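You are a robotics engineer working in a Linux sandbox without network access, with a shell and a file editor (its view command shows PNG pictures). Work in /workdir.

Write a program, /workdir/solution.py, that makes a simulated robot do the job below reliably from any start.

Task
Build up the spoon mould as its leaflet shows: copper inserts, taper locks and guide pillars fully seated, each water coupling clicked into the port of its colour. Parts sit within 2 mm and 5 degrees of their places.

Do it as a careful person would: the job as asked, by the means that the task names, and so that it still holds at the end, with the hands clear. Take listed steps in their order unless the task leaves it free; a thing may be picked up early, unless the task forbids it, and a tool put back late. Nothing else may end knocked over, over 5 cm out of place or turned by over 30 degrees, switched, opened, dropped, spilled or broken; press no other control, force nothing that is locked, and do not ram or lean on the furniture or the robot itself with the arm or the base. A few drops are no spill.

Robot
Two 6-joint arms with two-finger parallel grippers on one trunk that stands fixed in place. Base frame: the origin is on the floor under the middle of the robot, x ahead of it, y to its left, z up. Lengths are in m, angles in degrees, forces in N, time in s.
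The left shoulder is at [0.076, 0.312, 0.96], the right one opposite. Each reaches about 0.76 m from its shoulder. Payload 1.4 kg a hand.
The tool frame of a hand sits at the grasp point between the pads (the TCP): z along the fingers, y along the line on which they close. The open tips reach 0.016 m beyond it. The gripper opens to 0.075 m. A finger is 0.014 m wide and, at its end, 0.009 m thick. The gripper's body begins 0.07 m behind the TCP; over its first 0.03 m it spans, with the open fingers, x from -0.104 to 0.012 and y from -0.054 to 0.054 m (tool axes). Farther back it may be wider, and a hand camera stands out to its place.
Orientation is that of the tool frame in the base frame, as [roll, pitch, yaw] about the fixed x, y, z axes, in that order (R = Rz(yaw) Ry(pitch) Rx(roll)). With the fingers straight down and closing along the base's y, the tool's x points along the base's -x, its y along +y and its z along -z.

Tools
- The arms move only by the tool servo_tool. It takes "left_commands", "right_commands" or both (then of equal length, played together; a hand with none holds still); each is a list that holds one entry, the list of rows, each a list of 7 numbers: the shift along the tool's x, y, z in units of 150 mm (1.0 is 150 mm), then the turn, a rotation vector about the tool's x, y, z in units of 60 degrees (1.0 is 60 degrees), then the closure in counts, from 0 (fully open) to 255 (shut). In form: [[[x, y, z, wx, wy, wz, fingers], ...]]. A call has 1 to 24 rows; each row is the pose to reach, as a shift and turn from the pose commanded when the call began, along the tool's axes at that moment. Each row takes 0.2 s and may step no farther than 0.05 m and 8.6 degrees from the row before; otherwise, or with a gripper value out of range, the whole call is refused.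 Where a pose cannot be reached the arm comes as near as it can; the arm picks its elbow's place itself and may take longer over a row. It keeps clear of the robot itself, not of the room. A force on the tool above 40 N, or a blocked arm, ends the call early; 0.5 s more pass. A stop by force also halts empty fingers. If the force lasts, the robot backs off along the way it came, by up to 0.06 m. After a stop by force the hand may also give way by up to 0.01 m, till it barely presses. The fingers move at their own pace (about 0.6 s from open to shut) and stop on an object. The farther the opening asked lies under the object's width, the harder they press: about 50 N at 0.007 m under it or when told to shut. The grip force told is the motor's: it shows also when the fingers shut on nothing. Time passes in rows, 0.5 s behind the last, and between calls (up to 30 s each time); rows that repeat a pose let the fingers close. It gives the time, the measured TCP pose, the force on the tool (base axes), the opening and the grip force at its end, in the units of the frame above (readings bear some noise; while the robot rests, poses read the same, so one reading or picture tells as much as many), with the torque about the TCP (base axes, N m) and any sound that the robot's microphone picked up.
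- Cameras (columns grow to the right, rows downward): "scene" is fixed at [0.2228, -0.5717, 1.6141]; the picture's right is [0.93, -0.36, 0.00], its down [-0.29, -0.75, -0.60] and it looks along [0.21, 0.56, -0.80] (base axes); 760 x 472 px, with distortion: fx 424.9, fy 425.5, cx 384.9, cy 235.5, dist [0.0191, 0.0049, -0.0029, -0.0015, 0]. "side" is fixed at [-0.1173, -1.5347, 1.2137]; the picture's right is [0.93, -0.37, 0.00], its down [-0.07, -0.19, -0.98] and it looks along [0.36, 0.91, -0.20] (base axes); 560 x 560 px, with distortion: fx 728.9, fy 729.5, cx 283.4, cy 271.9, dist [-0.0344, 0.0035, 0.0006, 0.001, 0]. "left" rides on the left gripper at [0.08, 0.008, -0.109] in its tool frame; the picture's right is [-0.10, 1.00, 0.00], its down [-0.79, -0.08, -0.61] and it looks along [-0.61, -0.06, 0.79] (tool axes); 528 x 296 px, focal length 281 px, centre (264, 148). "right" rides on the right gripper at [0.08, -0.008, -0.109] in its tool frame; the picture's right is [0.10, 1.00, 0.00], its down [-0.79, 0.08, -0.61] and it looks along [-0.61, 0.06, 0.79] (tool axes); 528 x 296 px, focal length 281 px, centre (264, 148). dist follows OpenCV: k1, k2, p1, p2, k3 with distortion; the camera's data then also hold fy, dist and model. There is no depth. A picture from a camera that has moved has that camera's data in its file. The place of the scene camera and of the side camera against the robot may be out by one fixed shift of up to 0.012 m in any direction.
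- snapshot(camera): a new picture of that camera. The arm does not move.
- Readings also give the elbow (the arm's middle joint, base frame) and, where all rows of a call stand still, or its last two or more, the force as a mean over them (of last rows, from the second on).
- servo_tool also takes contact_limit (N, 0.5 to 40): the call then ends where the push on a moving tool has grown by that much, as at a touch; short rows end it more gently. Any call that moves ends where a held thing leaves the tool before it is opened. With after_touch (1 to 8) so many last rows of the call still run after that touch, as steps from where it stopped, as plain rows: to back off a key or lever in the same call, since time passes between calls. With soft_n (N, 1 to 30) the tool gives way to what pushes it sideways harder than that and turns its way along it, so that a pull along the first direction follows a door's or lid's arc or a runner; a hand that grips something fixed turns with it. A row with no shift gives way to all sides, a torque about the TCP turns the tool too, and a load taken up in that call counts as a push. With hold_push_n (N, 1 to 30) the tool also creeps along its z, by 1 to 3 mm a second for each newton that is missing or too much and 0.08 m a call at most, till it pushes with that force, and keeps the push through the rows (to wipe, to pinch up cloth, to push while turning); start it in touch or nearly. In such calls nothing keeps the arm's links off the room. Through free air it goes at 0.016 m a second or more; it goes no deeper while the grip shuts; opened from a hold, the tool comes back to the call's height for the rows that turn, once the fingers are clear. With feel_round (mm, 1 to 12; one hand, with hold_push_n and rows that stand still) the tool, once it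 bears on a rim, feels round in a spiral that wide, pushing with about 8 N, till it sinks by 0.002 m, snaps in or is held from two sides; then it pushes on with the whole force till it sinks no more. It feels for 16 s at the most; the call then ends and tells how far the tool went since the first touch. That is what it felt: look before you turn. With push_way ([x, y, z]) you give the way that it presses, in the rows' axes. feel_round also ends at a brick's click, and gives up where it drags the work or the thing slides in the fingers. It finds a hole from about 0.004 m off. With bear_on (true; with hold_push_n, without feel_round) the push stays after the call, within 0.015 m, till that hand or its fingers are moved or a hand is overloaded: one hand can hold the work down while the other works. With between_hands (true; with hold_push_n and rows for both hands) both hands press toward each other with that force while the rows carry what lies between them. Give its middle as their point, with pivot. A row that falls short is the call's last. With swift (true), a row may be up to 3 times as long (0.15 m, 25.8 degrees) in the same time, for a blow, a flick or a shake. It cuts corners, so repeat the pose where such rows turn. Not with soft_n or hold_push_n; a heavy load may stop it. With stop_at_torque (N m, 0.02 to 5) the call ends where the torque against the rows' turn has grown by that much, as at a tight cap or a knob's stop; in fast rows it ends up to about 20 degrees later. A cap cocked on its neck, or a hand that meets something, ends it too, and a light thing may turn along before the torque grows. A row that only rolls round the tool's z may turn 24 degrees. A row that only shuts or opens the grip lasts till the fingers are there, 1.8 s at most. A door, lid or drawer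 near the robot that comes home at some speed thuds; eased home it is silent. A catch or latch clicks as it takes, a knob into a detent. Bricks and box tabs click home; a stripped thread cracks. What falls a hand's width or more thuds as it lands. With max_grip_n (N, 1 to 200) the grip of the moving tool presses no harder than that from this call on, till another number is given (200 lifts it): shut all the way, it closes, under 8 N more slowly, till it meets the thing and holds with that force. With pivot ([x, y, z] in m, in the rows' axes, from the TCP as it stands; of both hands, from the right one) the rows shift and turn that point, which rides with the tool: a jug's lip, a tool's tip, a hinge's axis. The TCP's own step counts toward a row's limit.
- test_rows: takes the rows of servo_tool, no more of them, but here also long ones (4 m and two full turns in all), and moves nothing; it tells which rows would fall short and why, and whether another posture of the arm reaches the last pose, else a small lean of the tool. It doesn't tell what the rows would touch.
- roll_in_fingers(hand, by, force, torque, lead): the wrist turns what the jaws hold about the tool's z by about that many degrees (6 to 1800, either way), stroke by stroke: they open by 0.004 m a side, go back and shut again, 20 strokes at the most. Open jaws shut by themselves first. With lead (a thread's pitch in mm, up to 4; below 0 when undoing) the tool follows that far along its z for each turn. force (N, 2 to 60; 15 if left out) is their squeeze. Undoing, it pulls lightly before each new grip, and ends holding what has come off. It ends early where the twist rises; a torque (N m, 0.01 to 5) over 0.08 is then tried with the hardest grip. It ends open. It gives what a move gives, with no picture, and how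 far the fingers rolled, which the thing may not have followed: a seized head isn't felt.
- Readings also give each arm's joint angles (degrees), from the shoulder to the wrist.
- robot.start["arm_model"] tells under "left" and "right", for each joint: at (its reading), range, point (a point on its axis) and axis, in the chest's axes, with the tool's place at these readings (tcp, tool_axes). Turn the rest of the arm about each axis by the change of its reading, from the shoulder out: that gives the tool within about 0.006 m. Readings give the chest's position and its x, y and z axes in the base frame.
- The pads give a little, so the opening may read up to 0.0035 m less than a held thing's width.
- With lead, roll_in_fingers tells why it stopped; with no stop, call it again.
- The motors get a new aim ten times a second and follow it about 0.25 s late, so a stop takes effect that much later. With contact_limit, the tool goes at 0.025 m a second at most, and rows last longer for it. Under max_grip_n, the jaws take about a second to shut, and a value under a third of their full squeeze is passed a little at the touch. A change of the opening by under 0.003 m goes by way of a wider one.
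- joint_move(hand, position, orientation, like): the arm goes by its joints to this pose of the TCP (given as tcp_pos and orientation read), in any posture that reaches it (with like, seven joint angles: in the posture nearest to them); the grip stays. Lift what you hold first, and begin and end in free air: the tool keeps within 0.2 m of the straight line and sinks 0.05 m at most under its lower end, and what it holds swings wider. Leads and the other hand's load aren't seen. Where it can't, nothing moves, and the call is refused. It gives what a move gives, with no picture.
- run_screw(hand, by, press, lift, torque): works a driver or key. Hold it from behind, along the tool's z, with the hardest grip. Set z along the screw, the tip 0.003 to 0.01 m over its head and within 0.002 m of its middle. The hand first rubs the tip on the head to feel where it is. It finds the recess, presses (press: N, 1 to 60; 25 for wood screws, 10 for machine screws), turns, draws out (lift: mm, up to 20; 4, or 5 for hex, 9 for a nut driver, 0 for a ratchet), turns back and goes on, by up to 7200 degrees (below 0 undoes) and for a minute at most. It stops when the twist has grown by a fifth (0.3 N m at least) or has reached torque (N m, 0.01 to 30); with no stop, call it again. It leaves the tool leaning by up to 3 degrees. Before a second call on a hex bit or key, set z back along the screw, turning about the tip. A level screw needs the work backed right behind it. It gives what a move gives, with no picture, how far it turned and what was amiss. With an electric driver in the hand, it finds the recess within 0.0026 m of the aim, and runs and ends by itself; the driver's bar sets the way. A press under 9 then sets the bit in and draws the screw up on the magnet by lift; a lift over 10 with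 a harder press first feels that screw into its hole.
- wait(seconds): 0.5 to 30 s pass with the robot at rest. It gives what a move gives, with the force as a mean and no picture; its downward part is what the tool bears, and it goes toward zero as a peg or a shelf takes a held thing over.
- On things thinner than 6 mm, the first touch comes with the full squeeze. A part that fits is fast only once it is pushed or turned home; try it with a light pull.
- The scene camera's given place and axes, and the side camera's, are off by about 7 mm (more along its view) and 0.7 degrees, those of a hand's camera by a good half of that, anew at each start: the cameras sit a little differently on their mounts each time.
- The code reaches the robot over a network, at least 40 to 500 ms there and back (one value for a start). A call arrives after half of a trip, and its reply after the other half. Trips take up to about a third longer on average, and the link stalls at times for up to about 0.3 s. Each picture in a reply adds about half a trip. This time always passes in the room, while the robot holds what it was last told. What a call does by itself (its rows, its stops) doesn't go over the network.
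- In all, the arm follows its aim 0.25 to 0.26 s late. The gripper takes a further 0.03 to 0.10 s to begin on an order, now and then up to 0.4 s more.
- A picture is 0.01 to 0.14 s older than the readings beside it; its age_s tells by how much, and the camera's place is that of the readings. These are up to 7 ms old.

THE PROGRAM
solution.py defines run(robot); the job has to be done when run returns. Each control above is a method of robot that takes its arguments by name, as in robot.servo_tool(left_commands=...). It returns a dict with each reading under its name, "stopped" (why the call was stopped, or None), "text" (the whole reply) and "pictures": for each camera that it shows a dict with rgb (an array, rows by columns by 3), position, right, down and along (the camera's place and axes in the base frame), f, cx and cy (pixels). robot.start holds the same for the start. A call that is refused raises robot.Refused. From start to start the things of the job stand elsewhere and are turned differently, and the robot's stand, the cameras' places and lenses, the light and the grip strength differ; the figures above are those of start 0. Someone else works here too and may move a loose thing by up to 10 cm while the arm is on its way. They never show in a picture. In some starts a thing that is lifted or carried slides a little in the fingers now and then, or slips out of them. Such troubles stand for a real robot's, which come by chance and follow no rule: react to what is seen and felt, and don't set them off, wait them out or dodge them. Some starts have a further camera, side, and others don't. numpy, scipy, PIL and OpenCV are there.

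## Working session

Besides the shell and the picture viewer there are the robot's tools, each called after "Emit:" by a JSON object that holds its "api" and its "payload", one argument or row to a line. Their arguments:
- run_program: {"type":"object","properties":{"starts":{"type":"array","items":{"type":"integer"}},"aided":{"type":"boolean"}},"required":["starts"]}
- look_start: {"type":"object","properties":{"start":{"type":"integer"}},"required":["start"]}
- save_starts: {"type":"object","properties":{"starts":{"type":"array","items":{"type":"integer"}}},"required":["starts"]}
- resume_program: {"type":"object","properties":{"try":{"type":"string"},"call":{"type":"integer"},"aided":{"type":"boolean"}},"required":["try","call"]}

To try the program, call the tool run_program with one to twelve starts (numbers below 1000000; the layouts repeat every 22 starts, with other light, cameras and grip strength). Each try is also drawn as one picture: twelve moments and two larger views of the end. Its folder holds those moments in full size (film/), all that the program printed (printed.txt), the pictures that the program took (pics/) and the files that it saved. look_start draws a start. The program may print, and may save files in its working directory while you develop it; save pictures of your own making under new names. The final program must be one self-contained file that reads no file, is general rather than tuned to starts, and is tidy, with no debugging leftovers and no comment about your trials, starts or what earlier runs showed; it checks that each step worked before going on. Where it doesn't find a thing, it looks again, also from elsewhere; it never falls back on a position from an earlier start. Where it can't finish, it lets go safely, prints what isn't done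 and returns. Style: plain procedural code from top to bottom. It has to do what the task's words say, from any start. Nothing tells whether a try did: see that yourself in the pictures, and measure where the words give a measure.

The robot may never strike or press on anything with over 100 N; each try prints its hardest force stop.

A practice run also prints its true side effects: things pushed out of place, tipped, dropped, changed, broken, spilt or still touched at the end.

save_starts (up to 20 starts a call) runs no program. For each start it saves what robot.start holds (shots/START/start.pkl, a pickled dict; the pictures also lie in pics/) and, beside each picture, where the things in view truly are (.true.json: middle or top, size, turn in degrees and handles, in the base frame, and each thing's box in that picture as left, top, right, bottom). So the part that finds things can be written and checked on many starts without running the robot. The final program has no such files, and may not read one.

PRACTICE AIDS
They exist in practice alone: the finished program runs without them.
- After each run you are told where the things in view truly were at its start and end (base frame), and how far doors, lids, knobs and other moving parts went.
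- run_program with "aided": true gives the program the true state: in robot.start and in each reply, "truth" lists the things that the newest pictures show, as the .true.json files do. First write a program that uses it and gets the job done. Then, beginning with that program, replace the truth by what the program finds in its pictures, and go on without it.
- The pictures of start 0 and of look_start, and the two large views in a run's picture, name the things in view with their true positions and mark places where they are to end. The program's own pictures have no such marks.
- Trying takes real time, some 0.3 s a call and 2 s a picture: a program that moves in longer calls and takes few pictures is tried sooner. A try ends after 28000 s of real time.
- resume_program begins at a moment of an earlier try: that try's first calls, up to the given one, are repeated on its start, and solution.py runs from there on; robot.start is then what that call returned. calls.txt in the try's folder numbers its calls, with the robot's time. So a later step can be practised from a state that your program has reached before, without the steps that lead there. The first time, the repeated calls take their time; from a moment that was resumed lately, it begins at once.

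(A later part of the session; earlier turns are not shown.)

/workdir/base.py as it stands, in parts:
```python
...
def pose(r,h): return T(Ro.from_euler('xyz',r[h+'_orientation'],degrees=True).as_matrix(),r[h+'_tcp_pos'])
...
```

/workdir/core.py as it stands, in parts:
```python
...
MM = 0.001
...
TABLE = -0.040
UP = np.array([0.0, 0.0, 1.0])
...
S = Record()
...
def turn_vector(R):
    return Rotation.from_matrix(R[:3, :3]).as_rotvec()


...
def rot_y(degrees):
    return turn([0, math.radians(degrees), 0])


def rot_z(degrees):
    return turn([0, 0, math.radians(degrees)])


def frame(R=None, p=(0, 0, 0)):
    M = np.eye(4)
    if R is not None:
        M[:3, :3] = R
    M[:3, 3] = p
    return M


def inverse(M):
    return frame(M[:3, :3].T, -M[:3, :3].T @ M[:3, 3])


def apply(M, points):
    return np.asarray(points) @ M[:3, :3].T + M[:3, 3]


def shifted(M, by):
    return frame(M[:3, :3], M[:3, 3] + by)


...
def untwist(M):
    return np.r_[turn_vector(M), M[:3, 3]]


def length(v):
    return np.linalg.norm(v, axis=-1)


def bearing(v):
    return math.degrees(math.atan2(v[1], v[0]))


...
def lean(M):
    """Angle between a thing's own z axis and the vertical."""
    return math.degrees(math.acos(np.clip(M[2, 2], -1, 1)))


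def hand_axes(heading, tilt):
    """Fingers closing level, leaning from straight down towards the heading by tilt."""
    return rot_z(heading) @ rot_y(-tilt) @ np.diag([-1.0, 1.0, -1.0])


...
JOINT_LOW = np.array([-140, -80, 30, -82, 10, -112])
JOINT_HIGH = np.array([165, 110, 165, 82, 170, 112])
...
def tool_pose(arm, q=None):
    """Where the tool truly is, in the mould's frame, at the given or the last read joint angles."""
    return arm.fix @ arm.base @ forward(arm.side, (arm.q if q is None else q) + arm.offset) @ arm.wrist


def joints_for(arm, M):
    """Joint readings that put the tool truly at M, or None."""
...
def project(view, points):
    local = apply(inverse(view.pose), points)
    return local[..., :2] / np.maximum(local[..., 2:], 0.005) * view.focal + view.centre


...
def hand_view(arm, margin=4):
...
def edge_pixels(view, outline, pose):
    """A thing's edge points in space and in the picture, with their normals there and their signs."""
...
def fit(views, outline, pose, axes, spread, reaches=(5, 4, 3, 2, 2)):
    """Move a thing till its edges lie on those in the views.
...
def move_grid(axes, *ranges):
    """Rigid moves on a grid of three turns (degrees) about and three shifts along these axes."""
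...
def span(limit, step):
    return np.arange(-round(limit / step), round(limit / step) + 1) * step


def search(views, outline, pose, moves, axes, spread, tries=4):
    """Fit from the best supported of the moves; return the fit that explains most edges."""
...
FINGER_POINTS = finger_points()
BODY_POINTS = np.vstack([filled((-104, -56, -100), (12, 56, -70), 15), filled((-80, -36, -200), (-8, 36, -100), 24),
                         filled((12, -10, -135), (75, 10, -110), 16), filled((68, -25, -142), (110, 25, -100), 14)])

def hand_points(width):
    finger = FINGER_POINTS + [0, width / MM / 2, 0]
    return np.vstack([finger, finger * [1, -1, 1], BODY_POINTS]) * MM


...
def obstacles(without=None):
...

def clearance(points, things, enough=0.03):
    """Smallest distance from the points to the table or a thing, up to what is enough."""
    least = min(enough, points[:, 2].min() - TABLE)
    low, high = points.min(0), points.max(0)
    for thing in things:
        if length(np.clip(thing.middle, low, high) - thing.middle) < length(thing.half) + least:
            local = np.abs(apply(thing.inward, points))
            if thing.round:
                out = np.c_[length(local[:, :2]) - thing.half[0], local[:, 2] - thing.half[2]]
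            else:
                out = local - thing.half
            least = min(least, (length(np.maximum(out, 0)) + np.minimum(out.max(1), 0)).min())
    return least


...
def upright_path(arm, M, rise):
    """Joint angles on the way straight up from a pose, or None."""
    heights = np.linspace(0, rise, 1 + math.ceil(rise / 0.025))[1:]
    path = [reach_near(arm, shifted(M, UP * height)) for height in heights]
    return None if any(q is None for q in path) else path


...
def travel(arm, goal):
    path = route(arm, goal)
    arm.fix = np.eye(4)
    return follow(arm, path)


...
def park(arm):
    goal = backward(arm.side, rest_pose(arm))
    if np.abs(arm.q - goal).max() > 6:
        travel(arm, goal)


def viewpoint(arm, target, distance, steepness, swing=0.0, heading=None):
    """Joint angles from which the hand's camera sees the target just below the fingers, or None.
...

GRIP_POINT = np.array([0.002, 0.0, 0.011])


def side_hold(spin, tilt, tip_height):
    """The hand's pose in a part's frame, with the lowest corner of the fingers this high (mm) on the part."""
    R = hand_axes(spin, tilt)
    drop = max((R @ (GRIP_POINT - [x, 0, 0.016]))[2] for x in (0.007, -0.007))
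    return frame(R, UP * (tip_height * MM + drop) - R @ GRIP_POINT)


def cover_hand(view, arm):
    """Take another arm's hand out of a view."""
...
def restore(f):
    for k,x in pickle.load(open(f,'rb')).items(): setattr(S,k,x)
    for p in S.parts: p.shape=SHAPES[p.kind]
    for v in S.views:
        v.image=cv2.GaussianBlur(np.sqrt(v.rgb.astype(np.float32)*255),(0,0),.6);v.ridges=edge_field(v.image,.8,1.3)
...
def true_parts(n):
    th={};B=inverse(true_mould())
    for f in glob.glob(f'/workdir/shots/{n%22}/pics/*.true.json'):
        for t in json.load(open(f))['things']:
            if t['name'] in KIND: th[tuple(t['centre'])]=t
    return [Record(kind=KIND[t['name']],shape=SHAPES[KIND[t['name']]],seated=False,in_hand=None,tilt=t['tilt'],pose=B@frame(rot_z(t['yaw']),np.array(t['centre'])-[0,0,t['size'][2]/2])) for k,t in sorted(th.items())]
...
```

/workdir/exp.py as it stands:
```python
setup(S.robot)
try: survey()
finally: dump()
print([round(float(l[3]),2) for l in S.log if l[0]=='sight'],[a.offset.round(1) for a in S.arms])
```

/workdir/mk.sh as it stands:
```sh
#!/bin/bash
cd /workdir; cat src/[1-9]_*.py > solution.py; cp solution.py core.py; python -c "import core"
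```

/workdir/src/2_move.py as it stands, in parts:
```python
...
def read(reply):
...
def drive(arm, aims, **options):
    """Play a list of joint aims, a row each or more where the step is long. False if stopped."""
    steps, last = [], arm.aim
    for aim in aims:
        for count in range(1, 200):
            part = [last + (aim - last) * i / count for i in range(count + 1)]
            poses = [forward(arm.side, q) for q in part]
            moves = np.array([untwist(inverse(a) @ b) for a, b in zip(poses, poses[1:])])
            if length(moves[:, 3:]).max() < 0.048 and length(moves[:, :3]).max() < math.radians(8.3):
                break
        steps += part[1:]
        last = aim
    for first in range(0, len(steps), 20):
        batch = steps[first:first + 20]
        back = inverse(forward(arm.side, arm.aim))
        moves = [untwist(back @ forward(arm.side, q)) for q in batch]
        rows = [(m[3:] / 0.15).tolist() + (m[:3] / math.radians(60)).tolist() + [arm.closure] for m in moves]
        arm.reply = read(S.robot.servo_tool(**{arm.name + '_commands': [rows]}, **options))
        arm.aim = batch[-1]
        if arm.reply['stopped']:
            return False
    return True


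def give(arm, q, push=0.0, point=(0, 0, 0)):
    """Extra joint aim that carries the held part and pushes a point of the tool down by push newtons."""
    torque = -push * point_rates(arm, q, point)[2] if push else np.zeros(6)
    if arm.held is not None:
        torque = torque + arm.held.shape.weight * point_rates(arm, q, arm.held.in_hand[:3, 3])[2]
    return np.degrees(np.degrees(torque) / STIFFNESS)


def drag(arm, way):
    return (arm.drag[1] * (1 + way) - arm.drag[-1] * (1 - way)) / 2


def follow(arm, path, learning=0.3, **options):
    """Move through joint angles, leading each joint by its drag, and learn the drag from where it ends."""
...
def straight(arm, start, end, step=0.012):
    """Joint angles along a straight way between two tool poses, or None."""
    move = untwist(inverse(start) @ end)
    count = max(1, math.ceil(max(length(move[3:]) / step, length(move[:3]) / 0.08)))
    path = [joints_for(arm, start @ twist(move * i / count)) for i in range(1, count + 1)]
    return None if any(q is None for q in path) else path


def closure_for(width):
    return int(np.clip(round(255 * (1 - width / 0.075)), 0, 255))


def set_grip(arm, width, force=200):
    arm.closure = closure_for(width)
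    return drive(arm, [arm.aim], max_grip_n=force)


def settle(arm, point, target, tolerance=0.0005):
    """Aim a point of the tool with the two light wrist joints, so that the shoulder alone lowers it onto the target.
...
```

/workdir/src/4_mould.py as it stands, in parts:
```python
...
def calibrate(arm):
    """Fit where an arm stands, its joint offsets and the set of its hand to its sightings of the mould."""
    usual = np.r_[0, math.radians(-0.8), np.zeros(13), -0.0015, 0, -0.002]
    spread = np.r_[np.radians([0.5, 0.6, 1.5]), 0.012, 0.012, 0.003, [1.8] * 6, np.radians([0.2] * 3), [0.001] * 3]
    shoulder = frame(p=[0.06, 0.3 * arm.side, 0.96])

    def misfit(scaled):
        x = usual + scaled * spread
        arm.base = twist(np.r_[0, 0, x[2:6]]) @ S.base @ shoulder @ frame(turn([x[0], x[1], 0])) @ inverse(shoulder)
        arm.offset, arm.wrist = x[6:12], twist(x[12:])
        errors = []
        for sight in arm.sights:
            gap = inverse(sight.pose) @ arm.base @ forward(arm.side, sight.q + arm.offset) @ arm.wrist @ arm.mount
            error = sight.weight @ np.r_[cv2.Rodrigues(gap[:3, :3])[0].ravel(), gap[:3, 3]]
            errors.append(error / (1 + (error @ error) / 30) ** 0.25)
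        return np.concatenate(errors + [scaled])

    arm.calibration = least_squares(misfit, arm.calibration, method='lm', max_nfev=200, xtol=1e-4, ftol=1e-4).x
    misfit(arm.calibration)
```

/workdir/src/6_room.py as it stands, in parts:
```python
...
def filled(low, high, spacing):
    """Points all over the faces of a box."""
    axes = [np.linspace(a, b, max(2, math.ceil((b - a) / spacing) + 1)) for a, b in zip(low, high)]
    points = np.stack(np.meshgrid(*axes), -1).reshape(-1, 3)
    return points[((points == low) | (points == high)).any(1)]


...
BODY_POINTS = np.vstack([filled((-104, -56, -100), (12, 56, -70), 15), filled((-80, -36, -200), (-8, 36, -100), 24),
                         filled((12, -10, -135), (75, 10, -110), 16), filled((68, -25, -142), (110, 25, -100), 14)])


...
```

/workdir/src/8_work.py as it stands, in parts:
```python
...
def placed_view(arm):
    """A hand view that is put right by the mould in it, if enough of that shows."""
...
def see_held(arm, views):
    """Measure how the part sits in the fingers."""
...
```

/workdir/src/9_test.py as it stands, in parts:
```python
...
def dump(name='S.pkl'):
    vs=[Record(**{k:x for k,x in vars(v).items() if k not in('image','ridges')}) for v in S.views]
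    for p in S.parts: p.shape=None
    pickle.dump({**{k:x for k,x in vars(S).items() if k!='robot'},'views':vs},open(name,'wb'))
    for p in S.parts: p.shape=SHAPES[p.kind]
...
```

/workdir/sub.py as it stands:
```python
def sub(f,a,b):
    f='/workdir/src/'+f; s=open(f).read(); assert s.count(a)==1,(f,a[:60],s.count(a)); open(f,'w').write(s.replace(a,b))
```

Emit:
{"api": "run_program", "payload": {
  "starts": [0]
}}

```text
start 0: the program ran to its end; ended at 62 s after 32 calls; force stops 0; side effects: none; picture: runs/011_start0/film.png
truly, at the start (base frame, m): cavity insert middle [0.721, 0.311, 0.752], turned 8.0 degrees; cavity insert middle [0.422, 0.098, 0.752], turned 101.0 degrees; cavity insert middle [0.421, -0.011, 0.752], turned 151.0 degrees; cavity insert middle [0.51, -0.257, 0.752], turned 62.0 degrees; guide pillar middle [0.379, -0.101, 0.778], turned -5.0 degrees; guide pillar middle [0.416, -0.16, 0.778], turned -19.0 degrees; guide pillar middle [0.45, -0.098, 0.778], turned -113.0 degrees; thick guide pillar middle [0.633, -0.253, 0.778], turned 47.0 degrees; taper lock middle [0.506, 0.264, 0.757], turned 145.0 degrees; taper lock middle [0.424, 0.268, 0.757], turned 79.0 degrees; blue water coupling middle [0.476, 0.203, 0.763], turned -105.0 degrees; red water coupling middle [0.657, 0.236, 0.763], turned -169.0 degrees; blue hose plug middle [0.396, -0.388, 0.747], turned 180.0 degrees; yellow hose plug middle [0.436, -0.388, 0.747], turned 180.0 degrees; blue hose plug middle [0.476, -0.388, 0.747], turned 180.0 degrees; yellow hose plug middle [0.516, -0.388, 0.747], turned 180.0 degrees
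truly, at the end (base frame, m): cavity insert middle [0.721, 0.311, 0.752], turned 8.0 degrees; cavity insert middle [0.422, 0.098, 0.752], turned 101.0 degrees; cavity insert middle [0.421, -0.011, 0.752], turned 151.0 degrees; cavity insert middle [0.51, -0.257, 0.752], turned 62.0 degrees; guide pillar middle [0.379, -0.101, 0.778], turned -5.0 degrees; guide pillar middle [0.416, -0.16, 0.778], turned -19.0 degrees; guide pillar middle [0.45, -0.098, 0.778], turned -113.0 degrees; thick guide pillar middle [0.633, -0.253, 0.778], turned 47.0 degrees; taper lock middle [0.506, 0.264, 0.757], turned 145.0 degrees; taper lock middle [0.424, 0.268, 0.757], turned 79.0 degrees; blue water coupling middle [0.476, 0.203, 0.763], turned -105.0 degrees; red water coupling middle [0.657, 0.236, 0.763], turned -169.0 degrees; blue hose plug middle [0.396, -0.388, 0.747], turned 180.0 degrees; yellow hose plug middle [0.436, -0.388, 0.747], turned 180.0 degrees; blue hose plug middle [0.476, -0.388, 0.747], turned 180.0 degrees; yellow hose plug middle [0.516, -0.388, 0.747], turned 180.0 degrees
[0.97, 0.99, 1.0, 0.99, 0.99, 0.95, 0.96, 0.99, 0.99, 0.99, 0.98, 0.91, 0.94, 0.92] [array([-0.6,  0.8,  0.8,  2.6, -2.6,  3.9]), array([-0.6,  0.9,  0.7,  1.7,  0.4, -1.2])]
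```

```bash
cd /workdir; python - <<'E'
from sub import sub
sub('6_room.py',"""def hand_points(width):
    finger = FINGER_POINTS + [0, width / MM / 2, 0]
    return np.vstack([finger, finger * [1, -1, 1], BODY_POINTS]) * MM
""","""def fingers_at(width):
    finger = FINGER_POINTS * MM + [0, width / 2, 0]
    return np.vstack([finger, finger * [1, -1, 1]])


def hand_points(width):
    return np.vstack([fingers_at(width), BODY_POINTS * MM])
""")
sub('6_room.py',"""def clearance(points, things, enough=0.03):
    \"\"\"Smallest distance from the points to the table or a thing, up to what is enough.\"\"\"
    least = min(enough, points[:, 2].min() - TABLE)
""","""def clearance(points, things, enough=0.03, floor=TABLE):
    \"\"\"Smallest distance from the points to the table or a thing, up to what is enough.\"\"\"
    least = min(enough, points[:, 2].min() - floor)
""")
sub('8_work.py',"""GRIP_POINT = np.array([0.002, 0.0, 0.011])


def side_hold(spin, tilt, tip_height):
    \"\"\"The hand's pose in a part's frame, with the lowest corner of the fingers this high (mm) on the part.\"\"\"
    R = hand_axes(spin, tilt)
    drop = max((R @ (GRIP_POINT - [x, 0, 0.016]))[2] for x in (0.007, -0.007))
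    return frame(R, UP * (tip_height * MM + drop) - R @ GRIP_POINT)


""","")
E
cat > src/7_plan.py <<'E'
# ---------------------------------------------------------------- choosing grips

GRIP_POINT = np.array([0.002, 0.0, 0.011])
# For each kind: how high on it the fingertips may be (mm), how wide it is there, and how deep it sinks into its place.
TIP_HEIGHTS = {'insert': [16], 'lock': [12], 'red': [17], 'blue': [17], 'pillar': [40, 52], 'thick': [40, 52]}
GRIP_WIDTH = {'insert': 0.062, 'lock': 0.0265, 'red': 0.020, 'blue': 0.020, 'pillar': 0.016, 'thick': 0.020}
SEAT_DEPTH = {'insert': 0.013, 'lock': 0.012, 'red': 0.014, 'blue': 0.014, 'pillar': 0.0255, 'thick': 0.0255}


def side_hold(spin, tilt, tip_height):
    """The hand's pose in a part's frame, with the lowest corner of the fingers this high (mm) on the part."""
    R = hand_axes(spin, tilt)
    drop = max((R @ (GRIP_POINT - [x, 0, 0.016]))[2] for x in (0.007, -0.007))
    return frame(R, UP * (tip_height * MM + drop) - R @ GRIP_POINT)


def mouth_pose(place):
    """A part's pose just as it enters its place."""
    return frame(rot_z(math.copysign(90, place.mouth[1])), place.mouth * MM)


def strain(arm, M, width, things):
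    """How awkward a pose of the hand is: near to things, or to the end of the arm's reach. Infinite if impossible."""
    q = joints_for(arm, M)
    if q is None:
        return math.inf
    fingers = clearance(apply(M, fingers_at(width)), things, 0.010, TABLE - 0.008)
    body = clearance(apply(M, BODY_POINTS * MM), things, 0.025)
    if fingers < 0 or body < 0.003:
        return math.inf
    limits = np.maximum(0, 12 - np.minimum(q - JOINT_LOW, JOINT_HIGH - q)).sum()
    return ((0.010 - fingers) / 0.005) ** 2 + ((0.025 - body) / 0.010) ** 2 + (max(0, 60 - q[2]) / 12) ** 2 + (limits / 6) ** 2


def way_in(arm, M, width, things):
    """The strain of coming to a pose from the best direction, and the pose to come from."""
    best, there = (math.inf, None), strain(arm, M, width, things)
    if there < math.inf and upright_path(arm, M, 0.05) is not None:
        for extra, way in ((0, -M[:3, 2]), (0.3, UP - M[:3, 2]), (0.6, UP)):
            way = way / length(way)
            cost = extra + max([there] + [strain(arm, shifted(M, way * back), width, things) for back in (0.012, 0.028, 0.05)])
            best = min(best, (cost, shifted(M, way * 0.05)), key=lambda pair: pair[0])
            if cost == there + extra:
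                break
    return best


def opening_for(kind):
    return min(0.075, GRIP_WIDTH[kind] + 0.016)


def spins_for(kind):
    return (90, -90) if kind == 'insert' else range(-180, 180, 15)


def seat_strain(arm, place, hold, things):
    """Strain over the way from above the place down to where the fingers are near the mould."""
    M, kind = mouth_pose(place) @ hold, place.kind
    tips = apply(M, fingers_at(0))[:, 2].min() - max(place.mouth[2] * MM, 0.011 * (kind == 'insert'))
    deepest = min(SEAT_DEPTH[kind], tips - 0.005)
    return max(strain(arm, shifted(M, UP * up), GRIP_WIDTH[kind] + 0.008, things) for up in (-deepest, 0.008, 0.03))


def best_move(part, place):
    best, things = Record(cost=math.inf), obstacles(part)
    for arm in S.arms:
        for tilt in range(0, 61, 5):
            for tip in TIP_HEIGHTS[part.kind]:
                seats = {spin: seat_strain(arm, place, side_hold(spin, tilt, tip), things) for spin in spins_for(part.kind)}
                spin = min(seats, key=seats.get)
                if seats[spin] + tilt / 40 >= best.cost:
                    continue
                for pick_spin in [spin] if part.kind == 'insert' else spins_for(part.kind):
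                    hold = side_hold(pick_spin, tilt, tip)
                    cost, before = way_in(arm, part.pose @ hold, opening_for(part.kind), things)
                    cost += seats[spin] + tilt / 40
                    if cost < best.cost:
                        best = Record(cost=cost, arm=arm, part=part, place=place, hold=hold, before=before,
                                      goal=side_hold(spin, tilt, tip), note=(tilt, tip, pick_spin, spin))
    return best


E
./mk.sh; cat > t7.py <<'E'
from ld import *
import core
core.restore('runs/011_start0/S.pkl');S.parts=true_parts(0)
for p in S.parts:
    for pl in S.places:
        if pl.kind==p.kind:
            t=time.time();m=best_move(p,pl)
            print(S.parts.index(p) if 0 else [i for i,x in enumerate(S.parts) if x is p][0],p.kind,p.pose[:2,3],pl.mouth[:2],round(m.cost,2),m.cost<1e9 and (m.arm.name,m.note),round(time.time()-t,1))
E
python t7.py
```

```text
0 pillar [-0.2  -0.15] [ 66. 102.] 1.0 ('left', (40, 40, -105, -90)) 1.4
0 pillar [-0.2  -0.15] [  66. -102.] 1.19 ('right', (45, 52, -30, 105)) 1.5
0 pillar [-0.2  -0.15] [-66. 102.] 0.38 ('left', (15, 40, -45, -180)) 3.5
1 pillar [-0.16 -0.21] [ 66. 102.] 1.0 ('left', (40, 40, -75, -90)) 1.2
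1 pillar [-0.16 -0.21] [  66. -102.] 1.19 ('right', (45, 52, -30, 105)) 1.4
1 pillar [-0.16 -0.21] [-66. 102.] 0.79 ('left', (30, 40, -30, -180)) 2.7
2 insert [-0.15 -0.06] [31. 47.] 8.54 ('left', (30, 16, -90, -90)) 0.1
2 insert [-0.15 -0.06] [ 31. -47.] inf False 0.1
2 insert [-0.15 -0.06] [-31.  47.] 1.79 ('left', (15, 16, -90, -90)) 0.2
2 insert [-0.15 -0.06] [-31. -47.] 1.73 ('left', (30, 16, 90, 90)) 0.1
3 insert [-0.15  0.05] [31. 47.] 1.83 ('left', (30, 16, -90, -90)) 0.1
3 insert [-0.15  0.05] [ 31. -47.] inf False 0.1
3 insert [-0.15  0.05] [-31.  47.] 1.46 ('left', (20, 16, -90, -90)) 0.1
3 insert [-0.15  0.05] [-31. -47.] inf False 0.1
4 lock [-0.15  0.22] [72.  0.] 3.48 ('left', (45, 12, -150, -105)) 0.7
4 lock [-0.15  0.22] [-72.   0.] 1.37 ('left', (15, 12, -165, -105)) 1.7
5 pillar [-0.13 -0.15] [ 66. 102.] 1.0 ('left', (40, 40, 30, -90)) 1.3
5 pillar [-0.13 -0.15] [  66. -102.] 1.19 ('right', (45, 52, -180, 105)) 1.4
5 pillar [-0.13 -0.15] [-66. 102.] 0.63 ('left', (25, 40, 60, -180)) 2.7
6 blue [-0.1   0.15] [-24.  147.8] 1.25 ('left', (25, 17, 120, -165)) 2.3
7 lock [-0.07  0.21] [72.  0.] 3.48 ('left', (45, 12, -180, -105)) 0.7
7 lock [-0.07  0.21] [-72.   0.] 1.37 ('left', (15, 12, -180, -105)) 1.8
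8 insert [-0.07 -0.31] [31. 47.] inf False 0.1
8 insert [-0.07 -0.31] [ 31. -47.] inf False 0.1
8 insert [-0.07 -0.31] [-31.  47.] 5.1 ('right', (50, 16, -90, -90)) 0.1
8 insert [-0.07 -0.31] [-31. -47.] inf False 0.1
9 thick [ 0.06 -0.3 ] [ -66. -102.] 1.47 ('right', (45, 52, -90, -180)) 3.4
10 red [0.08 0.19] [ 24.  147.8] 3.98 ('left', (45, 17, 120, -165)) 1.0
11 insert [0.15 0.26] [31. 47.] inf False 0.1
11 insert [0.15 0.26] [ 31. -47.] inf False 0.1
11 insert [0.15 0.26] [-31.  47.] inf False 0.1
11 insert [0.15 0.26] [-31. -47.] inf False 0.1
```

```bash
cd /workdir; cat > t8.py <<'E'
from ld import *
import core
core.restore('runs/011_start0/S.pkl');S.parts=[];things=obstacles()
print(inverse(S.base)[:3,3])
for mx,my in ((.525,0),(.525,.1),(.575,.05),(.625,0),(.625,.1)):
  S.base=inverse(frame(None,[mx,my,.78]))
  for a in S.arms: a.base=S.base;a.offset*=0;a.wrist=np.eye(4)
  print('mould',mx,my)
  for pl in S.places:
    s=f'{pl.kind:7s}{pl.mouth[0]:4.0f}{pl.mouth[1]:5.0f} '
    for arm in S.arms:
        c=[min(seat_strain(arm,pl,side_hold(sp,t,TIP_HEIGHTS[pl.kind][-1]),things) for sp in spins_for(pl.kind)) for t in range(0,66,5)]
        s+=' |'+''.join('.' if x>1e9 else str(min(9,int(x))) for x in c)
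    print(s)
E
python t8.py
```

```text
[0.58 0.04 0.78]
mould 0.525 0
insert   31   47  |.....100000012 |.......9100012
insert   31  -47  |.......9100012 |.....100000012
insert  -31   47  |..200000000002 |.....200000002
insert  -31  -47  |.....200000002 |..200000000002
lock     72    0  |........12.... |........12....
lock    -72    0  |1110000000002. |1110000000002.
red      24  148  |1481000000001. |.........3312.
blue    -24  148  |0000000000001. |........00001.
pillar   66  102  |.......1000000 |..........12..
pillar   66 -102  |..........12.. |.......1000033
pillar  -66  102  |00000000000000 |.....400000000
thick   -66 -102  |.....400000000 |00000000000000
mould 0.525 0.1
insert   31   47  |...41000000012 |............43
insert   31  -47  |.....100000012 |........100012
insert  -31   47  |20000000000002 |..........2102
insert  -31  -47  |..100000000002 |.....310000002
lock     72    0  |.......412.... |..............
lock    -72    0  |0000000000002. |.....10000002.
red      24  148  |0000000000001. |..............
blue    -24  148  |0000000000001. |...........52.
pillar   66  102  |.......1000000 |..............
pillar   66 -102  |........20029. |........100033
pillar  -66  102  |00000000000000 |.........00000
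thick   -66 -102  |69900000000000 |47600000000000
mould 0.575 0.05
insert   31   47  |......10000012 |............32
insert   31  -47  |........200012 |........310012
insert  -31   47  |...20000000002 |.........31002
insert  -31  -47  |.....610000002 |......10000002
lock     72    0  |........62.... |..............
lock    -72    0  |1341000000002. |.....10000002.
red      24  148  |....200000001. |..............
blue    -24  148  |0110000000001. |...........21.
pillar   66  102  |.......2000000 |..............
pillar   66 -102  |..........63.. |........500033
pillar  -66  102  |00000000000000 |........600000
thick   -66 -102  |.....900000000 |...20000000000
mould 0.625 0
insert   31   47  |.........21012 |............33
insert   31  -47  |............33 |.........21012
insert  -31   47  |......51000002 |.........31002
insert  -31  -47  |.........31002 |......51000002
lock     72    0  |.............. |..............
lock    -72    0  |.....41000002. |.....41000002.
red      24  148  |.......000001. |..............
blue    -24  148  |.....00000001. |...........41.
pillar   66  102  |.........90000 |..............
pillar   66 -102  |.............. |.........9003.
pillar  -66  102  |....2000000000 |.........00000
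thick   -66 -102  |.........00000 |....2000000000
mould 0.625 0.1
insert   31   47  |.......3000012 |..............
insert   31  -47  |.........20012 |............53
insert  -31   47  |....8100000002 |..............
insert  -31  -47  |......30000002 |.........51002
lock     72    0  |.........7.... |..............
lock    -72    0  |9..5100000002. |........10002.
red      24  148  |......1000001. |..............
blue    -24  148  |....100000001. |..............
pillar   66  102  |........900000 |..............
pillar   66 -102  |...........7.. |...........53.
pillar  -66  102  |8..10000000000 |............10
thick   -66 -102  |......20000000 |......10000000
```

```bash
cd /workdir; cat > exp.py <<'E'
restore('/workdir/runs/011_start0/S.pkl');S.robot=S.robot;read(S.robot.start);S.parts=true_parts(0);S.views=[];S.log=[]
L,R=S.arms
try:
    # picture of the left hand from the side
    M=frame(hand_axes(0,45),[-.02,.10,.13]);travel(L,joints_for(L,M))
    tgt=apply(M,[.03,0,-.09])
    for h,st in((80,15),(55,25)):
        q=viewpoint(R,tgt,.30,st,heading=h);travel(R,q);v=hand_view(R);v.other=tool_pose(L);v.ow=L.width
    park(R)
    set_grip(L,0)
    def touch(name,M,z0,z1):
        q=joints_for(L,shifted(M,UP*z0))
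        if q is None: print(name,'no ik');return
        travel(L,joints_for(L,shifted(M,UP*(z0+.02))));follow(L,straight(L,tool_pose(L),shifted(M,UP*z0)))
        print(name)
        for z in np.arange(z0-.008,z1,-.008):
            follow(L,straight(L,tool_pose(L),shifted(M,UP*z),.004),learning=0);T=tool_pose(L)
            print('  want',round(z*1000),'tcp',T[:3,3]*1000,'tilt',round(180-lean(T),1),L.reply['left_ft_force'],L.reply['stopped'])
        follow(L,straight(L,tool_pose(L),shifted(M,UP*z0)),learning=0)
    touch('cam60',frame(hand_axes(-25,60),[.055,.0,0]),.062,.0)
    touch('cam75',frame(hand_axes(-25,75),[.055,.0,0]),.09,.03)
    touch('tip45',frame(hand_axes(-25,45),[-.080,.055,0]),.035,-.005)
    touch('tip10',frame(hand_axes(-25,10),[-.072,.055,0]),.035,-.005)
    park(L)
finally: dump()
E
./mk.sh
```

```text
(no output)
```

Emit:
{"api": "resume_program", "payload": {
  "try": "011_start0",
  "call": 32
}}

```text
start 0: the program ran to its end; ended at 138 s after 42 calls; force stops 0; side effects: none; picture: runs/012_start0/film.png
truly, at the start (base frame, m): cavity insert middle [0.721, 0.311, 0.752], turned 8.0 degrees; cavity insert middle [0.422, 0.098, 0.752], turned 101.0 degrees; cavity insert middle [0.421, -0.011, 0.752], turned 151.0 degrees; cavity insert middle [0.51, -0.257, 0.752], turned 62.0 degrees; guide pillar middle [0.379, -0.101, 0.778], turned -5.0 degrees; guide pillar middle [0.416, -0.16, 0.778], turned -19.0 degrees; guide pillar middle [0.45, -0.098, 0.778], turned -113.0 degrees; thick guide pillar middle [0.633, -0.253, 0.778], turned 47.0 degrees; taper lock middle [0.506, 0.264, 0.757], turned 145.0 degrees; taper lock middle [0.424, 0.268, 0.757], turned 79.0 degrees; blue water coupling middle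 [0.476, 0.203, 0.763], turned -105.0 degrees; red water coupling middle [0.657, 0.236, 0.763], turned -169.0 degrees; blue hose plug middle [0.396, -0.388, 0.747], turned 180.0 degrees; yellow hose plug middle [0.436, -0.388, 0.747], turned 180.0 degrees; blue hose plug middle [0.476, -0.388, 0.747], turned 180.0 degrees; yellow hose plug middle [0.516, -0.388, 0.747], turned 180.0 degrees
truly, at the end (base frame, m): cavity insert middle [0.721, 0.311, 0.752], turned 8.0 degrees; cavity insert middle [0.422, 0.098, 0.752], turned 101.0 degrees; cavity insert middle [0.421, -0.011, 0.752], turned 151.0 degrees; cavity insert middle [0.51, -0.257, 0.752], turned 62.0 degrees; guide pillar middle [0.379, -0.101, 0.778], turned -5.0 degrees; guide pillar middle [0.416, -0.16, 0.778], turned -19.0 degrees; guide pillar middle [0.45, -0.098, 0.778], turned -113.0 degrees; thick guide pillar middle [0.633, -0.253, 0.778], turned 47.0 degrees; taper lock middle [0.506, 0.264, 0.757], turned 145.0 degrees; taper lock middle [0.424, 0.268, 0.757], turned 79.0 degrees; blue water coupling middle [0.476, 0.203, 0.763], turned -105.0 degrees; red water coupling middle [0.657, 0.236, 0.763], turned -169.0 degrees; blue hose plug middle [0.396, -0.388, 0.747], turned 180.0 degrees; yellow hose plug middle [0.436, -0.388, 0.747], turned 180.0 degrees; blue hose plug middle [0.476, -0.388, 0.747], turned 180.0 degrees; yellow hose plug middle [0.516, -0.388, 0.747], turned 180.0 degrees
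cam60
  want 54 tcp [55.87  0.94 55.91] tilt 60.1 [-0.2, -1.0, 3.3] None
  want 46 tcp [55.2  -0.42 49.1 ] tilt 60.5 [0.6, 0.3, 4.1] None
  want 38 tcp [56.26 -0.42 40.26] tilt 60.2 [-8.7, 3.4, 2.9] None
  want 30 tcp [56.16 -0.78 32.59] tilt 60.5 [-0.3, 0.1, 3.2] None
  want 22 tcp [56.78 -0.75 30.53] tilt 60.7 [-5.8, 2.7, 6.7] None
  want 14 tcp [56.8  -0.83 29.64] tilt 60.7 [-8.2, 4.4, 10.4] None
  want 6 tcp [56.64 -0.46 28.79] tilt 60.6 [-13.7, 5.5, 15.5] None
cam75
  want 82 tcp [54.1  -0.16 82.92] tilt 74.9 [-4.4, 1.0, 3.9] None
  want 74 tcp [56.07 -0.73 76.82] tilt 75.2 [-6.3, 3.5, 4.1] None
  want 66 tcp [55.53 -0.17 69.86] tilt 75.5 [-0.4, -0.7, 7.8] None
  want 58 tcp [57.12 -0.91 70.  ] tilt 75.9 [-8.8, 4.8, 8.4] None
  want 50 tcp [57.99 -1.22 70.59] tilt 76.5 [-8.7, 4.7, 13.9] None
  want 42 tcp [62.3  -3.2  72.64] tilt 77.6 [-13.7, 5.9, 14.7] None
  want 34 tcp [63.24 -3.59 73.6 ] tilt 78.3 [-7.9, 3.6, 20.4] None
tip45
  want 27 tcp [-78.4   55.38  27.8 ] tilt 45.3 [0.9, 0.5, 3.2] None
  want 19 tcp [-78.7   56.08  18.87] tilt 45.3 [0.1, 0.3, 3.3] None
  want 11 tcp [-79.01  55.53  18.24] tilt 45.4 [-3.5, 3.2, 10.5] None
  want 3 tcp [-79.14  55.6   17.23] tilt 45.5 [-6.6, 3.9, 15.6] None
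tip10
  want 27 tcp [-70.38  54.6   27.1 ] tilt 10.3 [0.4, 0.5, 3.0] None
  want 19 tcp [-70.56  54.72  19.49] tilt 10.4 [-0.9, 0.1, 3.0] None
  want 11 tcp [-70.75  54.74  18.22] tilt 10.3 [1.0, 0.1, 7.7] None
  want 3 tcp [-70.59  54.79  17.7 ] tilt 10.3 [2.7, -1.4, 10.9] None
```

```bash
cd /workdir; cat > ld.py <<'E'
from core import *
import core
import pickle,glob,json,sys,time
np.set_printoptions(precision=2,suppress=True,linewidth=190)
def load(d):
    if isinstance(d,int): d=sorted(glob.glob(f'runs/0*_start{d}/S.pkl'))[0][:-6]
    elif '/' not in d: d=glob.glob(f'runs/{d}*')[0]
    core.restore(d+'/S.pkl');return S
def pic(v,sc=1,marks=(),dim=True,crop=None):
    im=v.rgb.copy()
    if dim: im[v.free==0]=im[v.free==0]*[.6,.4,.6]
    if crop is not None:
        c,w,h=crop;o=np.round(np.array(c)-np.array([w,h])/2/sc)
        im=cv2.warpAffine(im,np.array([[sc,0,-o[0]*sc+sc/2-.5],[0,sc,-o[1]*sc+sc/2-.5]]),(w,h),flags=cv2.INTER_CUBIC)
    else: im=cv2.resize(im,None,fx=sc,fy=sc,interpolation=cv2.INTER_CUBIC);o=0
    for U,col in marks:
        for u in U:
            if np.abs(u).max()<3000: cv2.circle(im,tuple(np.round(((u-o+.5)*sc-.5)*16).astype(int).tolist()),12,col,-1,cv2.LINE_AA,4)
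    return np.ascontiguousarray((im[::-1,::-1] if getattr(v,'arm',None) else im)[:,:,::-1])
def sheet(ims,cols,out='v/a.png'):
    h=max(i.shape[0] for i in ims);w=max(i.shape[1] for i in ims);ims=[cv2.copyMakeBorder(i,0,h-i.shape[0],0,w-i.shape[1],0) for i in ims]
    while len(ims)%cols: ims.append(ims[0]*0)
    cv2.imwrite(out,np.vstack([np.hstack(ims[k:k+cols]) for k in range(0,len(ims),cols)]))
def text(im,t): cv2.putText(im,str(t),(3,14),0,.5,(0,255,255),1);return im
HAVE=[0,1,2,3,5,7,10,11,14,15,18]
E
cat > t9.py <<'E'
from ld import *
load('012')
sheet([pic(v,2,[(project(v,apply(v.other,hand_points(v.ow))),(255,0,0))],dim=False) for v in S.views],1)
E
python t9.py
```

```text
(no output)
```

View /workdir/v/a.png

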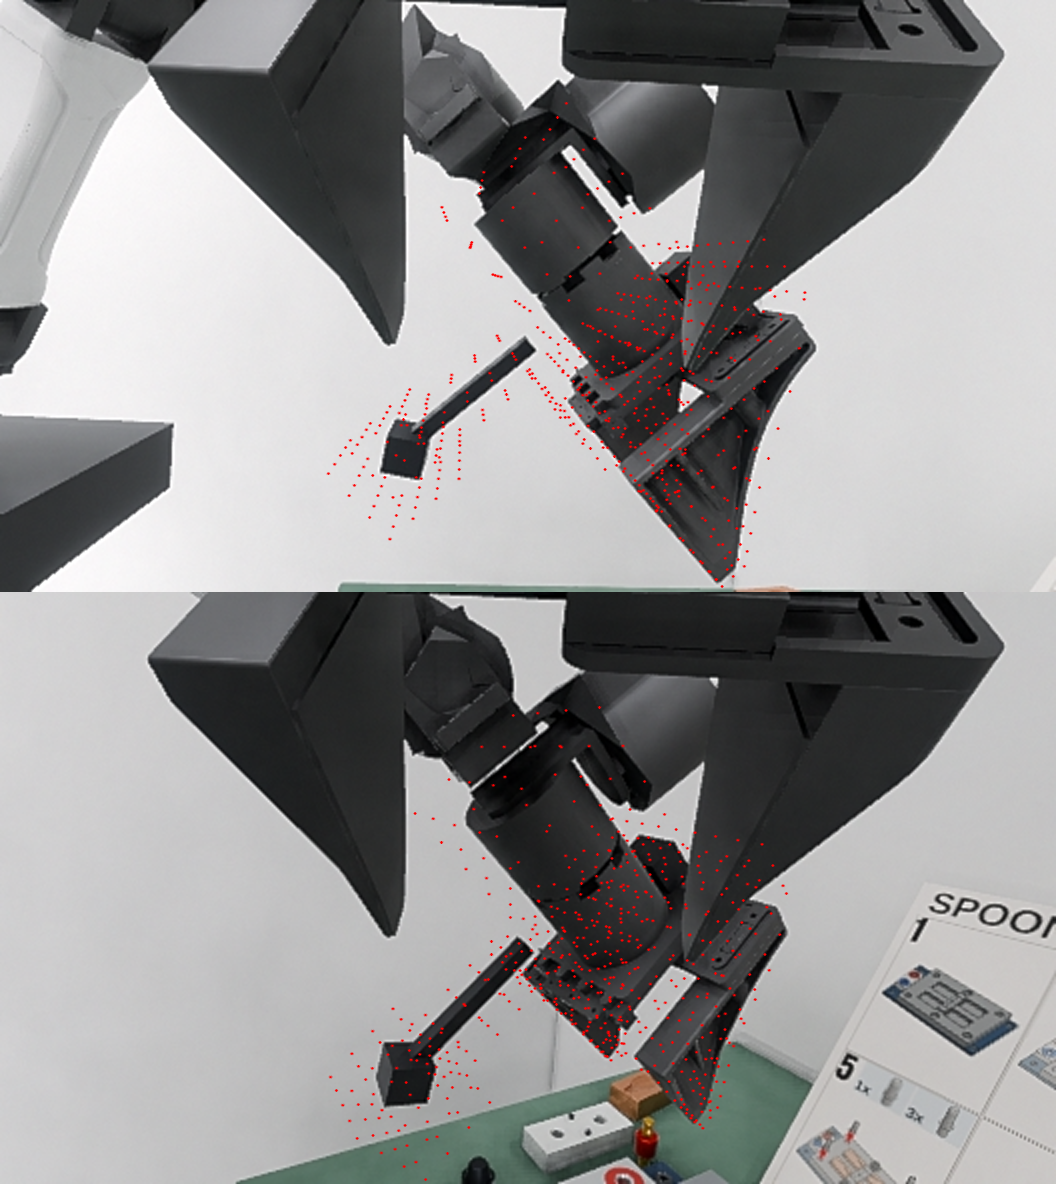

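```bash
cd /workdir; python - <<'E'
from sub import sub
sub('6_room.py',"""                         filled((12, -10, -135), (75, 10, -110), 16), filled((68, -25, -142), (110, 25, -100), 14)])
""","""                         filled((14, -8, -126), (80, 8, -114), 16),
                         filled((-21, -13, -21), (21, 13, -1), 14) @ rot_y(-38).T[[1, 0, 2]] + [80, 0, -109]])
""")
sub('2_move.py',"        arm.aim = batch[-1]\n","        arm.aim = batch[-1]\n        S.log.append(('drive', arm.name, arm.aim, arm.reading, arm.reply[arm.name + '_ft_force'], arm.reply[arm.name + '_ft_torque'], arm.reply['stopped'])) #DEV\n")
sub('4_mould.py',"np.zeros(13), -0.0015, 0, -0.002]","np.zeros(13), -0.0015, 0, -0.002]")
E
./mk.sh; python - <<'E'
from ld import *
P=BODY_POINTS[BODY_POINTS[:,0]>60]
for t in(45,60.6,75.5): print(t,(P@hand_axes(0,t).T)[:,2].min())
print(P[-8:])
E
python t8.py | grep -E "mould|lock    72|lock     72|pillar   66"
```

```text
45 7.724866026477842
60.6 -32.18267091149376
75.5 -70.45590220275128
[[  97.02   -7.   -109.66]
 [  90.86   -7.   -101.78]
 [ 103.17    7.   -117.54]
 [  97.02    7.   -109.66]
 [  90.86    7.   -101.78]
 [ 103.17   21.   -117.54]
 [  97.02   21.   -109.66]
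 [  90.86   21.   -101.78]]
mould 0.525 0
lock     72    0  |........1015.. |........1015..
pillar   66  102  |.......1000000 |..........102.
pillar   66 -102  |..........102. |.......1000002
mould 0.525 0.1
lock     72    0  |.......41015.. |..........29..
pillar   66  102  |.......1000000 |..............
pillar   66 -102  |........200014 |........100002
mould 0.575 0.05
lock     72    0  |........6115.. |..........4...
pillar   66  102  |.......2000000 |..............
pillar   66 -102  |..........612. |........500002
mould 0.625 0
lock     72    0  |.............. |..............
pillar   66  102  |.........90000 |..............
pillar   66 -102  |.............. |.........90002
mould 0.625 0.1
lock     72    0  |.........725.. |..............
pillar   66  102  |........900000 |..............
pillar   66 -102  |...........72. |...........502
```

```bash
cd /workdir; python - <<'E'
import pickle,numpy as np
m=pickle.load(open('moulds.pkl','rb'));print(type(m))
for k in sorted(m) if isinstance(m,dict) else range(len(m)): print(k,np.round(m[k],3).tolist() if np.size(m[k])<8 else np.round(m[k][:2,3],3))
E
```

```text
<class 'dict'>
0 [0.578 0.04 ]
1 [ 0.536 -0.004]
2 [0.54 0.02]
3 [ 0.568 -0.004]
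4 [0.582 0.058]
5 [0.542 0.098]
6 [ 0.586 -0.014]
7 [ 0.526 -0.002]
8 [0.592 0.046]
9 [0.512 0.002]
10 [0.562 0.07 ]
11 [0.524 0.014]
12 [0.522 0.05 ]
13 [0.552 0.036]
14 [ 0.632 -0.014]
15 [ 0.444 -0.168]
16 [0.528 0.088]
17 [ 0.534 -0.004]
18 [0.574 0.048]
19 [0.516 0.054]
20 [0.524 0.092]
21 [0.576 0.014]
```

```bash
cd /workdir; cat >> src/8_work.py <<'E'
def other_arm(arm):
    return S.arms[arm is S.arms[0]]


def refit(part, views):
    """Correct where a standing part is by new views of it."""
    axes = frame(p=part.pose[:3, 3])
    moves = move_grid(axes, 0, 0, span(6, 3) if part.kind == 'insert' else 0, span(0.012, 0.002), span(0.012, 0.002), 0)
    found = search(views, part.shape.outline, part.pose, moves, axes, [0.1, 0.1, 3, 0.003, 0.003, 0.0007], 3)
    print('   refit', round(found.share, 2), found.count, (found.pose - part.pose)[:3, 3] / MM) #DEV
    for view in views: view.marks = edge_pixels(view, part.shape.outline, found.pose)[1] #DEV
    return found


def take(move):
    arm, part = move.arm, move.part
    arm.closure = closure_for(opening_for(part.kind))
    travel(arm, joints_for(arm, move.before))
    part.pose = refit(part, [placed_view(arm)]).pose
    grip = part.pose @ move.hold
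    follow(arm, straight(arm, tool_pose(arm), grip))
    print('   at grip', untwist(inverse(grip) @ tool_pose(arm)) * np.repeat([57.3, 1000], 3)) #DEV
    part.in_hand = inverse(tool_pose(arm)) @ part.pose
    part.in_hand[1, 3] = 0
    set_grip(arm, 0)
    print('   shut', arm.width, arm.reply[arm.name + '_grasp_force']) #DEV
    arm.held = part


E
cat > exp.py <<'E'
restore('/workdir/runs/011_start0/S.pkl');S.robot=S.robot;read(S.robot.start);S.parts=true_parts(0);S.views=[];S.log=[]
L,R=S.arms
def state(arm,name,place):
    P=tool_pose(arm)@arm.held.in_hand
    print('  ',name,'pos',P[:3,3]*1000-place.mouth,'rot',turn_vector(P@inverse(arm.goal))*57.3,'F',arm.reply[arm.name+'_ft_force'],'w',arm.width,arm.reply['stopped'],arm.reply['text'][arm.reply['text'].find('sound'):][:60] if 'sound' in arm.reply['text'] else '')
def push_to(arm,q,push,point):
    way=np.sign(q-arm.q)*(np.abs(q-arm.q)>.12);a=q+drag(arm,way)+give(arm,q,push,point)
    drive(arm,[arm.aim+(a-arm.aim)*k for k in(.33,.67,1,1)])
def trial(pi,li):
    part,place=S.parts[pi],S.places[li]
    move=best_move(part,place);arm=move.arm;helper=other_arm(arm);print(part.kind,arm.name,move.note,move.cost)
    take(move)
    arm.goal=goal=mouth_pose(place)@move.goal@inverse(move.hold)
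    up=.014 if part.kind=='insert' else .007
    travel(arm,joints_for(arm,shifted(goal,UP*(up+.006))@inverse(part.in_hand)));state(arm,'hover',place)
    part.pose=tool_pose(arm)@part.in_hand
    hd=bearing(tool_pose(arm)[:3,2]-tool_pose(arm)[:3,0])
    travel(helper,viewpoint(helper,place.mouth*MM+UP*.02,.28,30,heading=hd+arm.side*75))
    vs=[placed_view(arm),placed_view(helper)];print('   placed',[v.placed for v in vs],untwist(arm.fix)*np.repeat([57.3,1000],3));see_held(arm,vs);state(arm,'seen',place)
    follow(arm,straight(arm,tool_pose(arm),shifted(goal,UP*up)@inverse(part.in_hand),.003));state(arm,'low',place)
    tip=part.in_hand[:3,3];q=settle(arm,tip,place.mouth*MM);state(arm,'settled',place)
    d=q[1]-arm.q[1];q0=arm.q.copy()
    follow(arm,[q0+[0,d*k,0,0,0,0] for k in(.3,.6,.9,1.2,1.2+.004/up)],learning=0);state(arm,'down',place)
    tips=apply(move.hold,fingers_at(0))[:,2].min()-(.011 if part.kind=='insert' else 0)
    deep=min(SEAT_DEPTH[part.kind],tips)
    qs=joints_for(arm,shifted(goal,-UP*deep)@inverse(part.in_hand))
    for push in(0,4,10,18):
        push_to(arm,qs,push,tip);state(arm,f'push{push}',place)
        if push==0: print(arm.reply['text'])
    push_to(arm,arm.q,0,tip);state(arm,'relax',place)
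    part.pose=tool_pose(arm)@part.in_hand;arm.held=None;set_grip(arm,GRIP_WIDTH[part.kind]+.008);print(arm.reply['text'][-200:])
    follow(arm,upright_path(arm,tool_pose(arm),.05))
    v=placed_view(helper);f=fit([v],part.shape.outline,part.pose,frame(p=part.pose[:3,3]),[1,1,1,.0005,.0005,.006],(8,6,4,3,2));print('   final',f.share,f.pose[:3,3]*1000-place.mouth);v.marks=edge_pixels(v,part.shape.outline,f.pose)[1]
    part.pose=f.pose;part.seated=True;place.part=part
    park(helper)
try:
    trial(3,0);trial(4,5);trial(6,7);park(L);trial(0,9)
    park(R)
finally: dump()
E
./mk.sh
```

```text
(no output)
```

Emit:
{"api": "resume_program", "payload": {
  "try": "011_start0",
  "call": 32
}}

```text
start 0: the program crashed; ended at 121 s after 33 calls; force stops 0; side effects: none; picture: runs/013_start0/film.png
truly, at the start (base frame, m): cavity insert middle [0.721, 0.311, 0.752], turned 8.0 degrees; cavity insert middle [0.422, 0.098, 0.752], turned 101.0 degrees; cavity insert middle [0.421, -0.011, 0.752], turned 151.0 degrees; cavity insert middle [0.51, -0.257, 0.752], turned 62.0 degrees; guide pillar middle [0.379, -0.101, 0.778], turned -5.0 degrees; guide pillar middle [0.416, -0.16, 0.778], turned -19.0 degrees; guide pillar middle [0.45, -0.098, 0.778], turned -113.0 degrees; thick guide pillar middle [0.633, -0.253, 0.778], turned 47.0 degrees; taper lock middle [0.506, 0.264, 0.757], turned 145.0 degrees; taper lock middle [0.424, 0.268, 0.757], turned 79.0 degrees; blue water coupling middle [0.476, 0.203, 0.763], turned -105.0 degrees; red water coupling middle [0.657, 0.236, 0.763], turned -169.0 degrees; blue hose plug middle [0.396, -0.388, 0.747], turned 180.0 degrees; yellow hose plug middle [0.436, -0.388, 0.747], turned 180.0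 degrees; blue hose plug middle [0.476, -0.388, 0.747], turned 180.0 degrees; yellow hose plug middle [0.516, -0.388, 0.747], turned 180.0 degrees
truly, at the end (base frame, m): cavity insert middle [0.721, 0.311, 0.752], turned 8.0 degrees; cavity insert middle [0.606, 0.097, 0.779], turned 90.0 degrees; cavity insert middle [0.421, -0.011, 0.752], turned 151.0 degrees; cavity insert middle [0.51, -0.257, 0.752], turned 62.0 degrees; guide pillar middle [0.379, -0.101, 0.778], turned -5.0 degrees; guide pillar middle [0.416, -0.16, 0.778], turned -19.0 degrees; guide pillar middle [0.45, -0.098, 0.778], turned -113.0 degrees; thick guide pillar middle [0.633, -0.253, 0.778], turned 47.0 degrees; taper lock middle [0.506, 0.264, 0.757], turned 145.0 degrees; taper lock middle [0.434, 0.271, 0.754], turned 85.0 degrees; blue water coupling middle [0.476, 0.203, 0.763], turned -105.0 degrees; red water coupling middle [0.657, 0.236, 0.763], turned -169.0 degrees; mould leaflet middle [0.807, -0.048, 0.873], turned -94.0 degrees; blue hose plug middle [0.476, -0.388, 0.747], turned 180.0 degrees; yellow hose plug middle [0.436, -0.388, 0.747], turned 180.0 degrees; yellow hose plug middle [0.516, -0.388, 0.747], turned 180.0 degrees
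.24 0.09] F [14.2, -7.2, -2.2] w 0.0614 None 
time_s: 90.0
left_tcp_pos: [0.6028, 0.0876, 0.8214]
left_orientation: [176.4, 32.7, 175.5]
left_ft_force: [14.2, -7.2, -2.2]
left_ft_torque: [-0.12, 0.22, -0.01]
left_gripper_width: 0.0614
left_grasp_force: 50.0
left_joint angles: [24.1, 60.6, 0.0, 52.4, 36.8, 103.8, 16.8]
left_elbow: [0.2875, 0.1965, 1.0921]
right_tcp_pos: [0.5814, -0.0142, 0.897]
right_orientation: [-178.3, 42.9, -104.9]
right_ft_force: [-11.0, -3.9, -1.2]
right_ft_torque: [-0.06, 0.11, -0.13]
right_gripper_width: 0.075
right_grasp_force: 0.0
right_joint angles: [22.8, 60.0, 0.0, 39.2, 49.9, 58.6, -42.8]
right_elbow: [0.2904, -0.2025, 1.09]
left joints allow a turn about the tool's z of: [10.0, -100.0]
chest position: [-0.0001, -0.0, 0.9599]
chest axes: [[1.0, 0.0, 0.0], [0.0, 1.0, 0.0], [0.0, 0.0, 1.0]]
   push4 pos [ 0.21  0.74 -5.42] rot [0.02 0.17 0.13] F [10.5, -4.3, -0.4] w 0.0614 None 
   push10 pos [-1.02  0.32 -7.58] rot [-0.14  0.39  0.02] F [8.8, -3.6, 4.2] w 0.0614 None 
   push18 pos [-1.28  0.28 -7.99] rot [-0.25  0.31  0.16] F [10.2, -4.0, 6.2] w 0.0614 None 
   relax pos [ 0.8  -0.55 -2.82] rot [-0.65 -0.71  0.1 ] F [10.2, -5.0, -6.0] w 0.0614 None 
ht_elbow: [0.2904, -0.2025, 1.09]
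left joints allow a turn about the tool's z of: [20.0, -100.0]
chest position: [-0.0001, -0.0, 0.9599]
chest axes: [[1.0, 0.0, 0.0], [0.0, 1.0, 0.0], [0.0, 0.0, 1.0]]
   final 0.53712136 [-0.6  -0.24 -3.76]
lock left (15, 12, -165, -105) 1.3749999999999996
   refit 0.97 72 [-0.02 -0.38  0.49]
   at grip [ -8.14  -4.37   1.68 -18.26  32.86 -11.84]
   shut 0.0001 38.9
   hover pos [ 27.39 -13.71  45.97] rot [-3.76 -7.84 -0.57] F [0.3, 0.6, 3.3] w 0.0001 None 
   placed [True, True] [ 0.2   0.21 -0.27 -1.26  1.05 -1.09]
   held 0.23 132 [  0.5 -15.6  -0.4   2.2  -1.2  -3.3]
   seen pos [ 30.79 -15.13  43.63] rot [ -7.78 -22.43  -2.62] F [0.3, 0.6, 3.3] w 0.0001 None 
Traceback (most recent call last):
  File "solution.py", line 1051, in run
    exec(open('/workdir/exp.py').read(),globals())
    ~~~~^^^^^^^^^^^^^^^^^^^^^^^^^^^^^^^^^^^^^^^^^^
  File "<string>", line 37, in <module>
  File "<string>", line 20, in trial
  File "solution.py", line 242, in follow
    for q in path:
             ^^^^
TypeError: 'NoneType' object is not iterable
```

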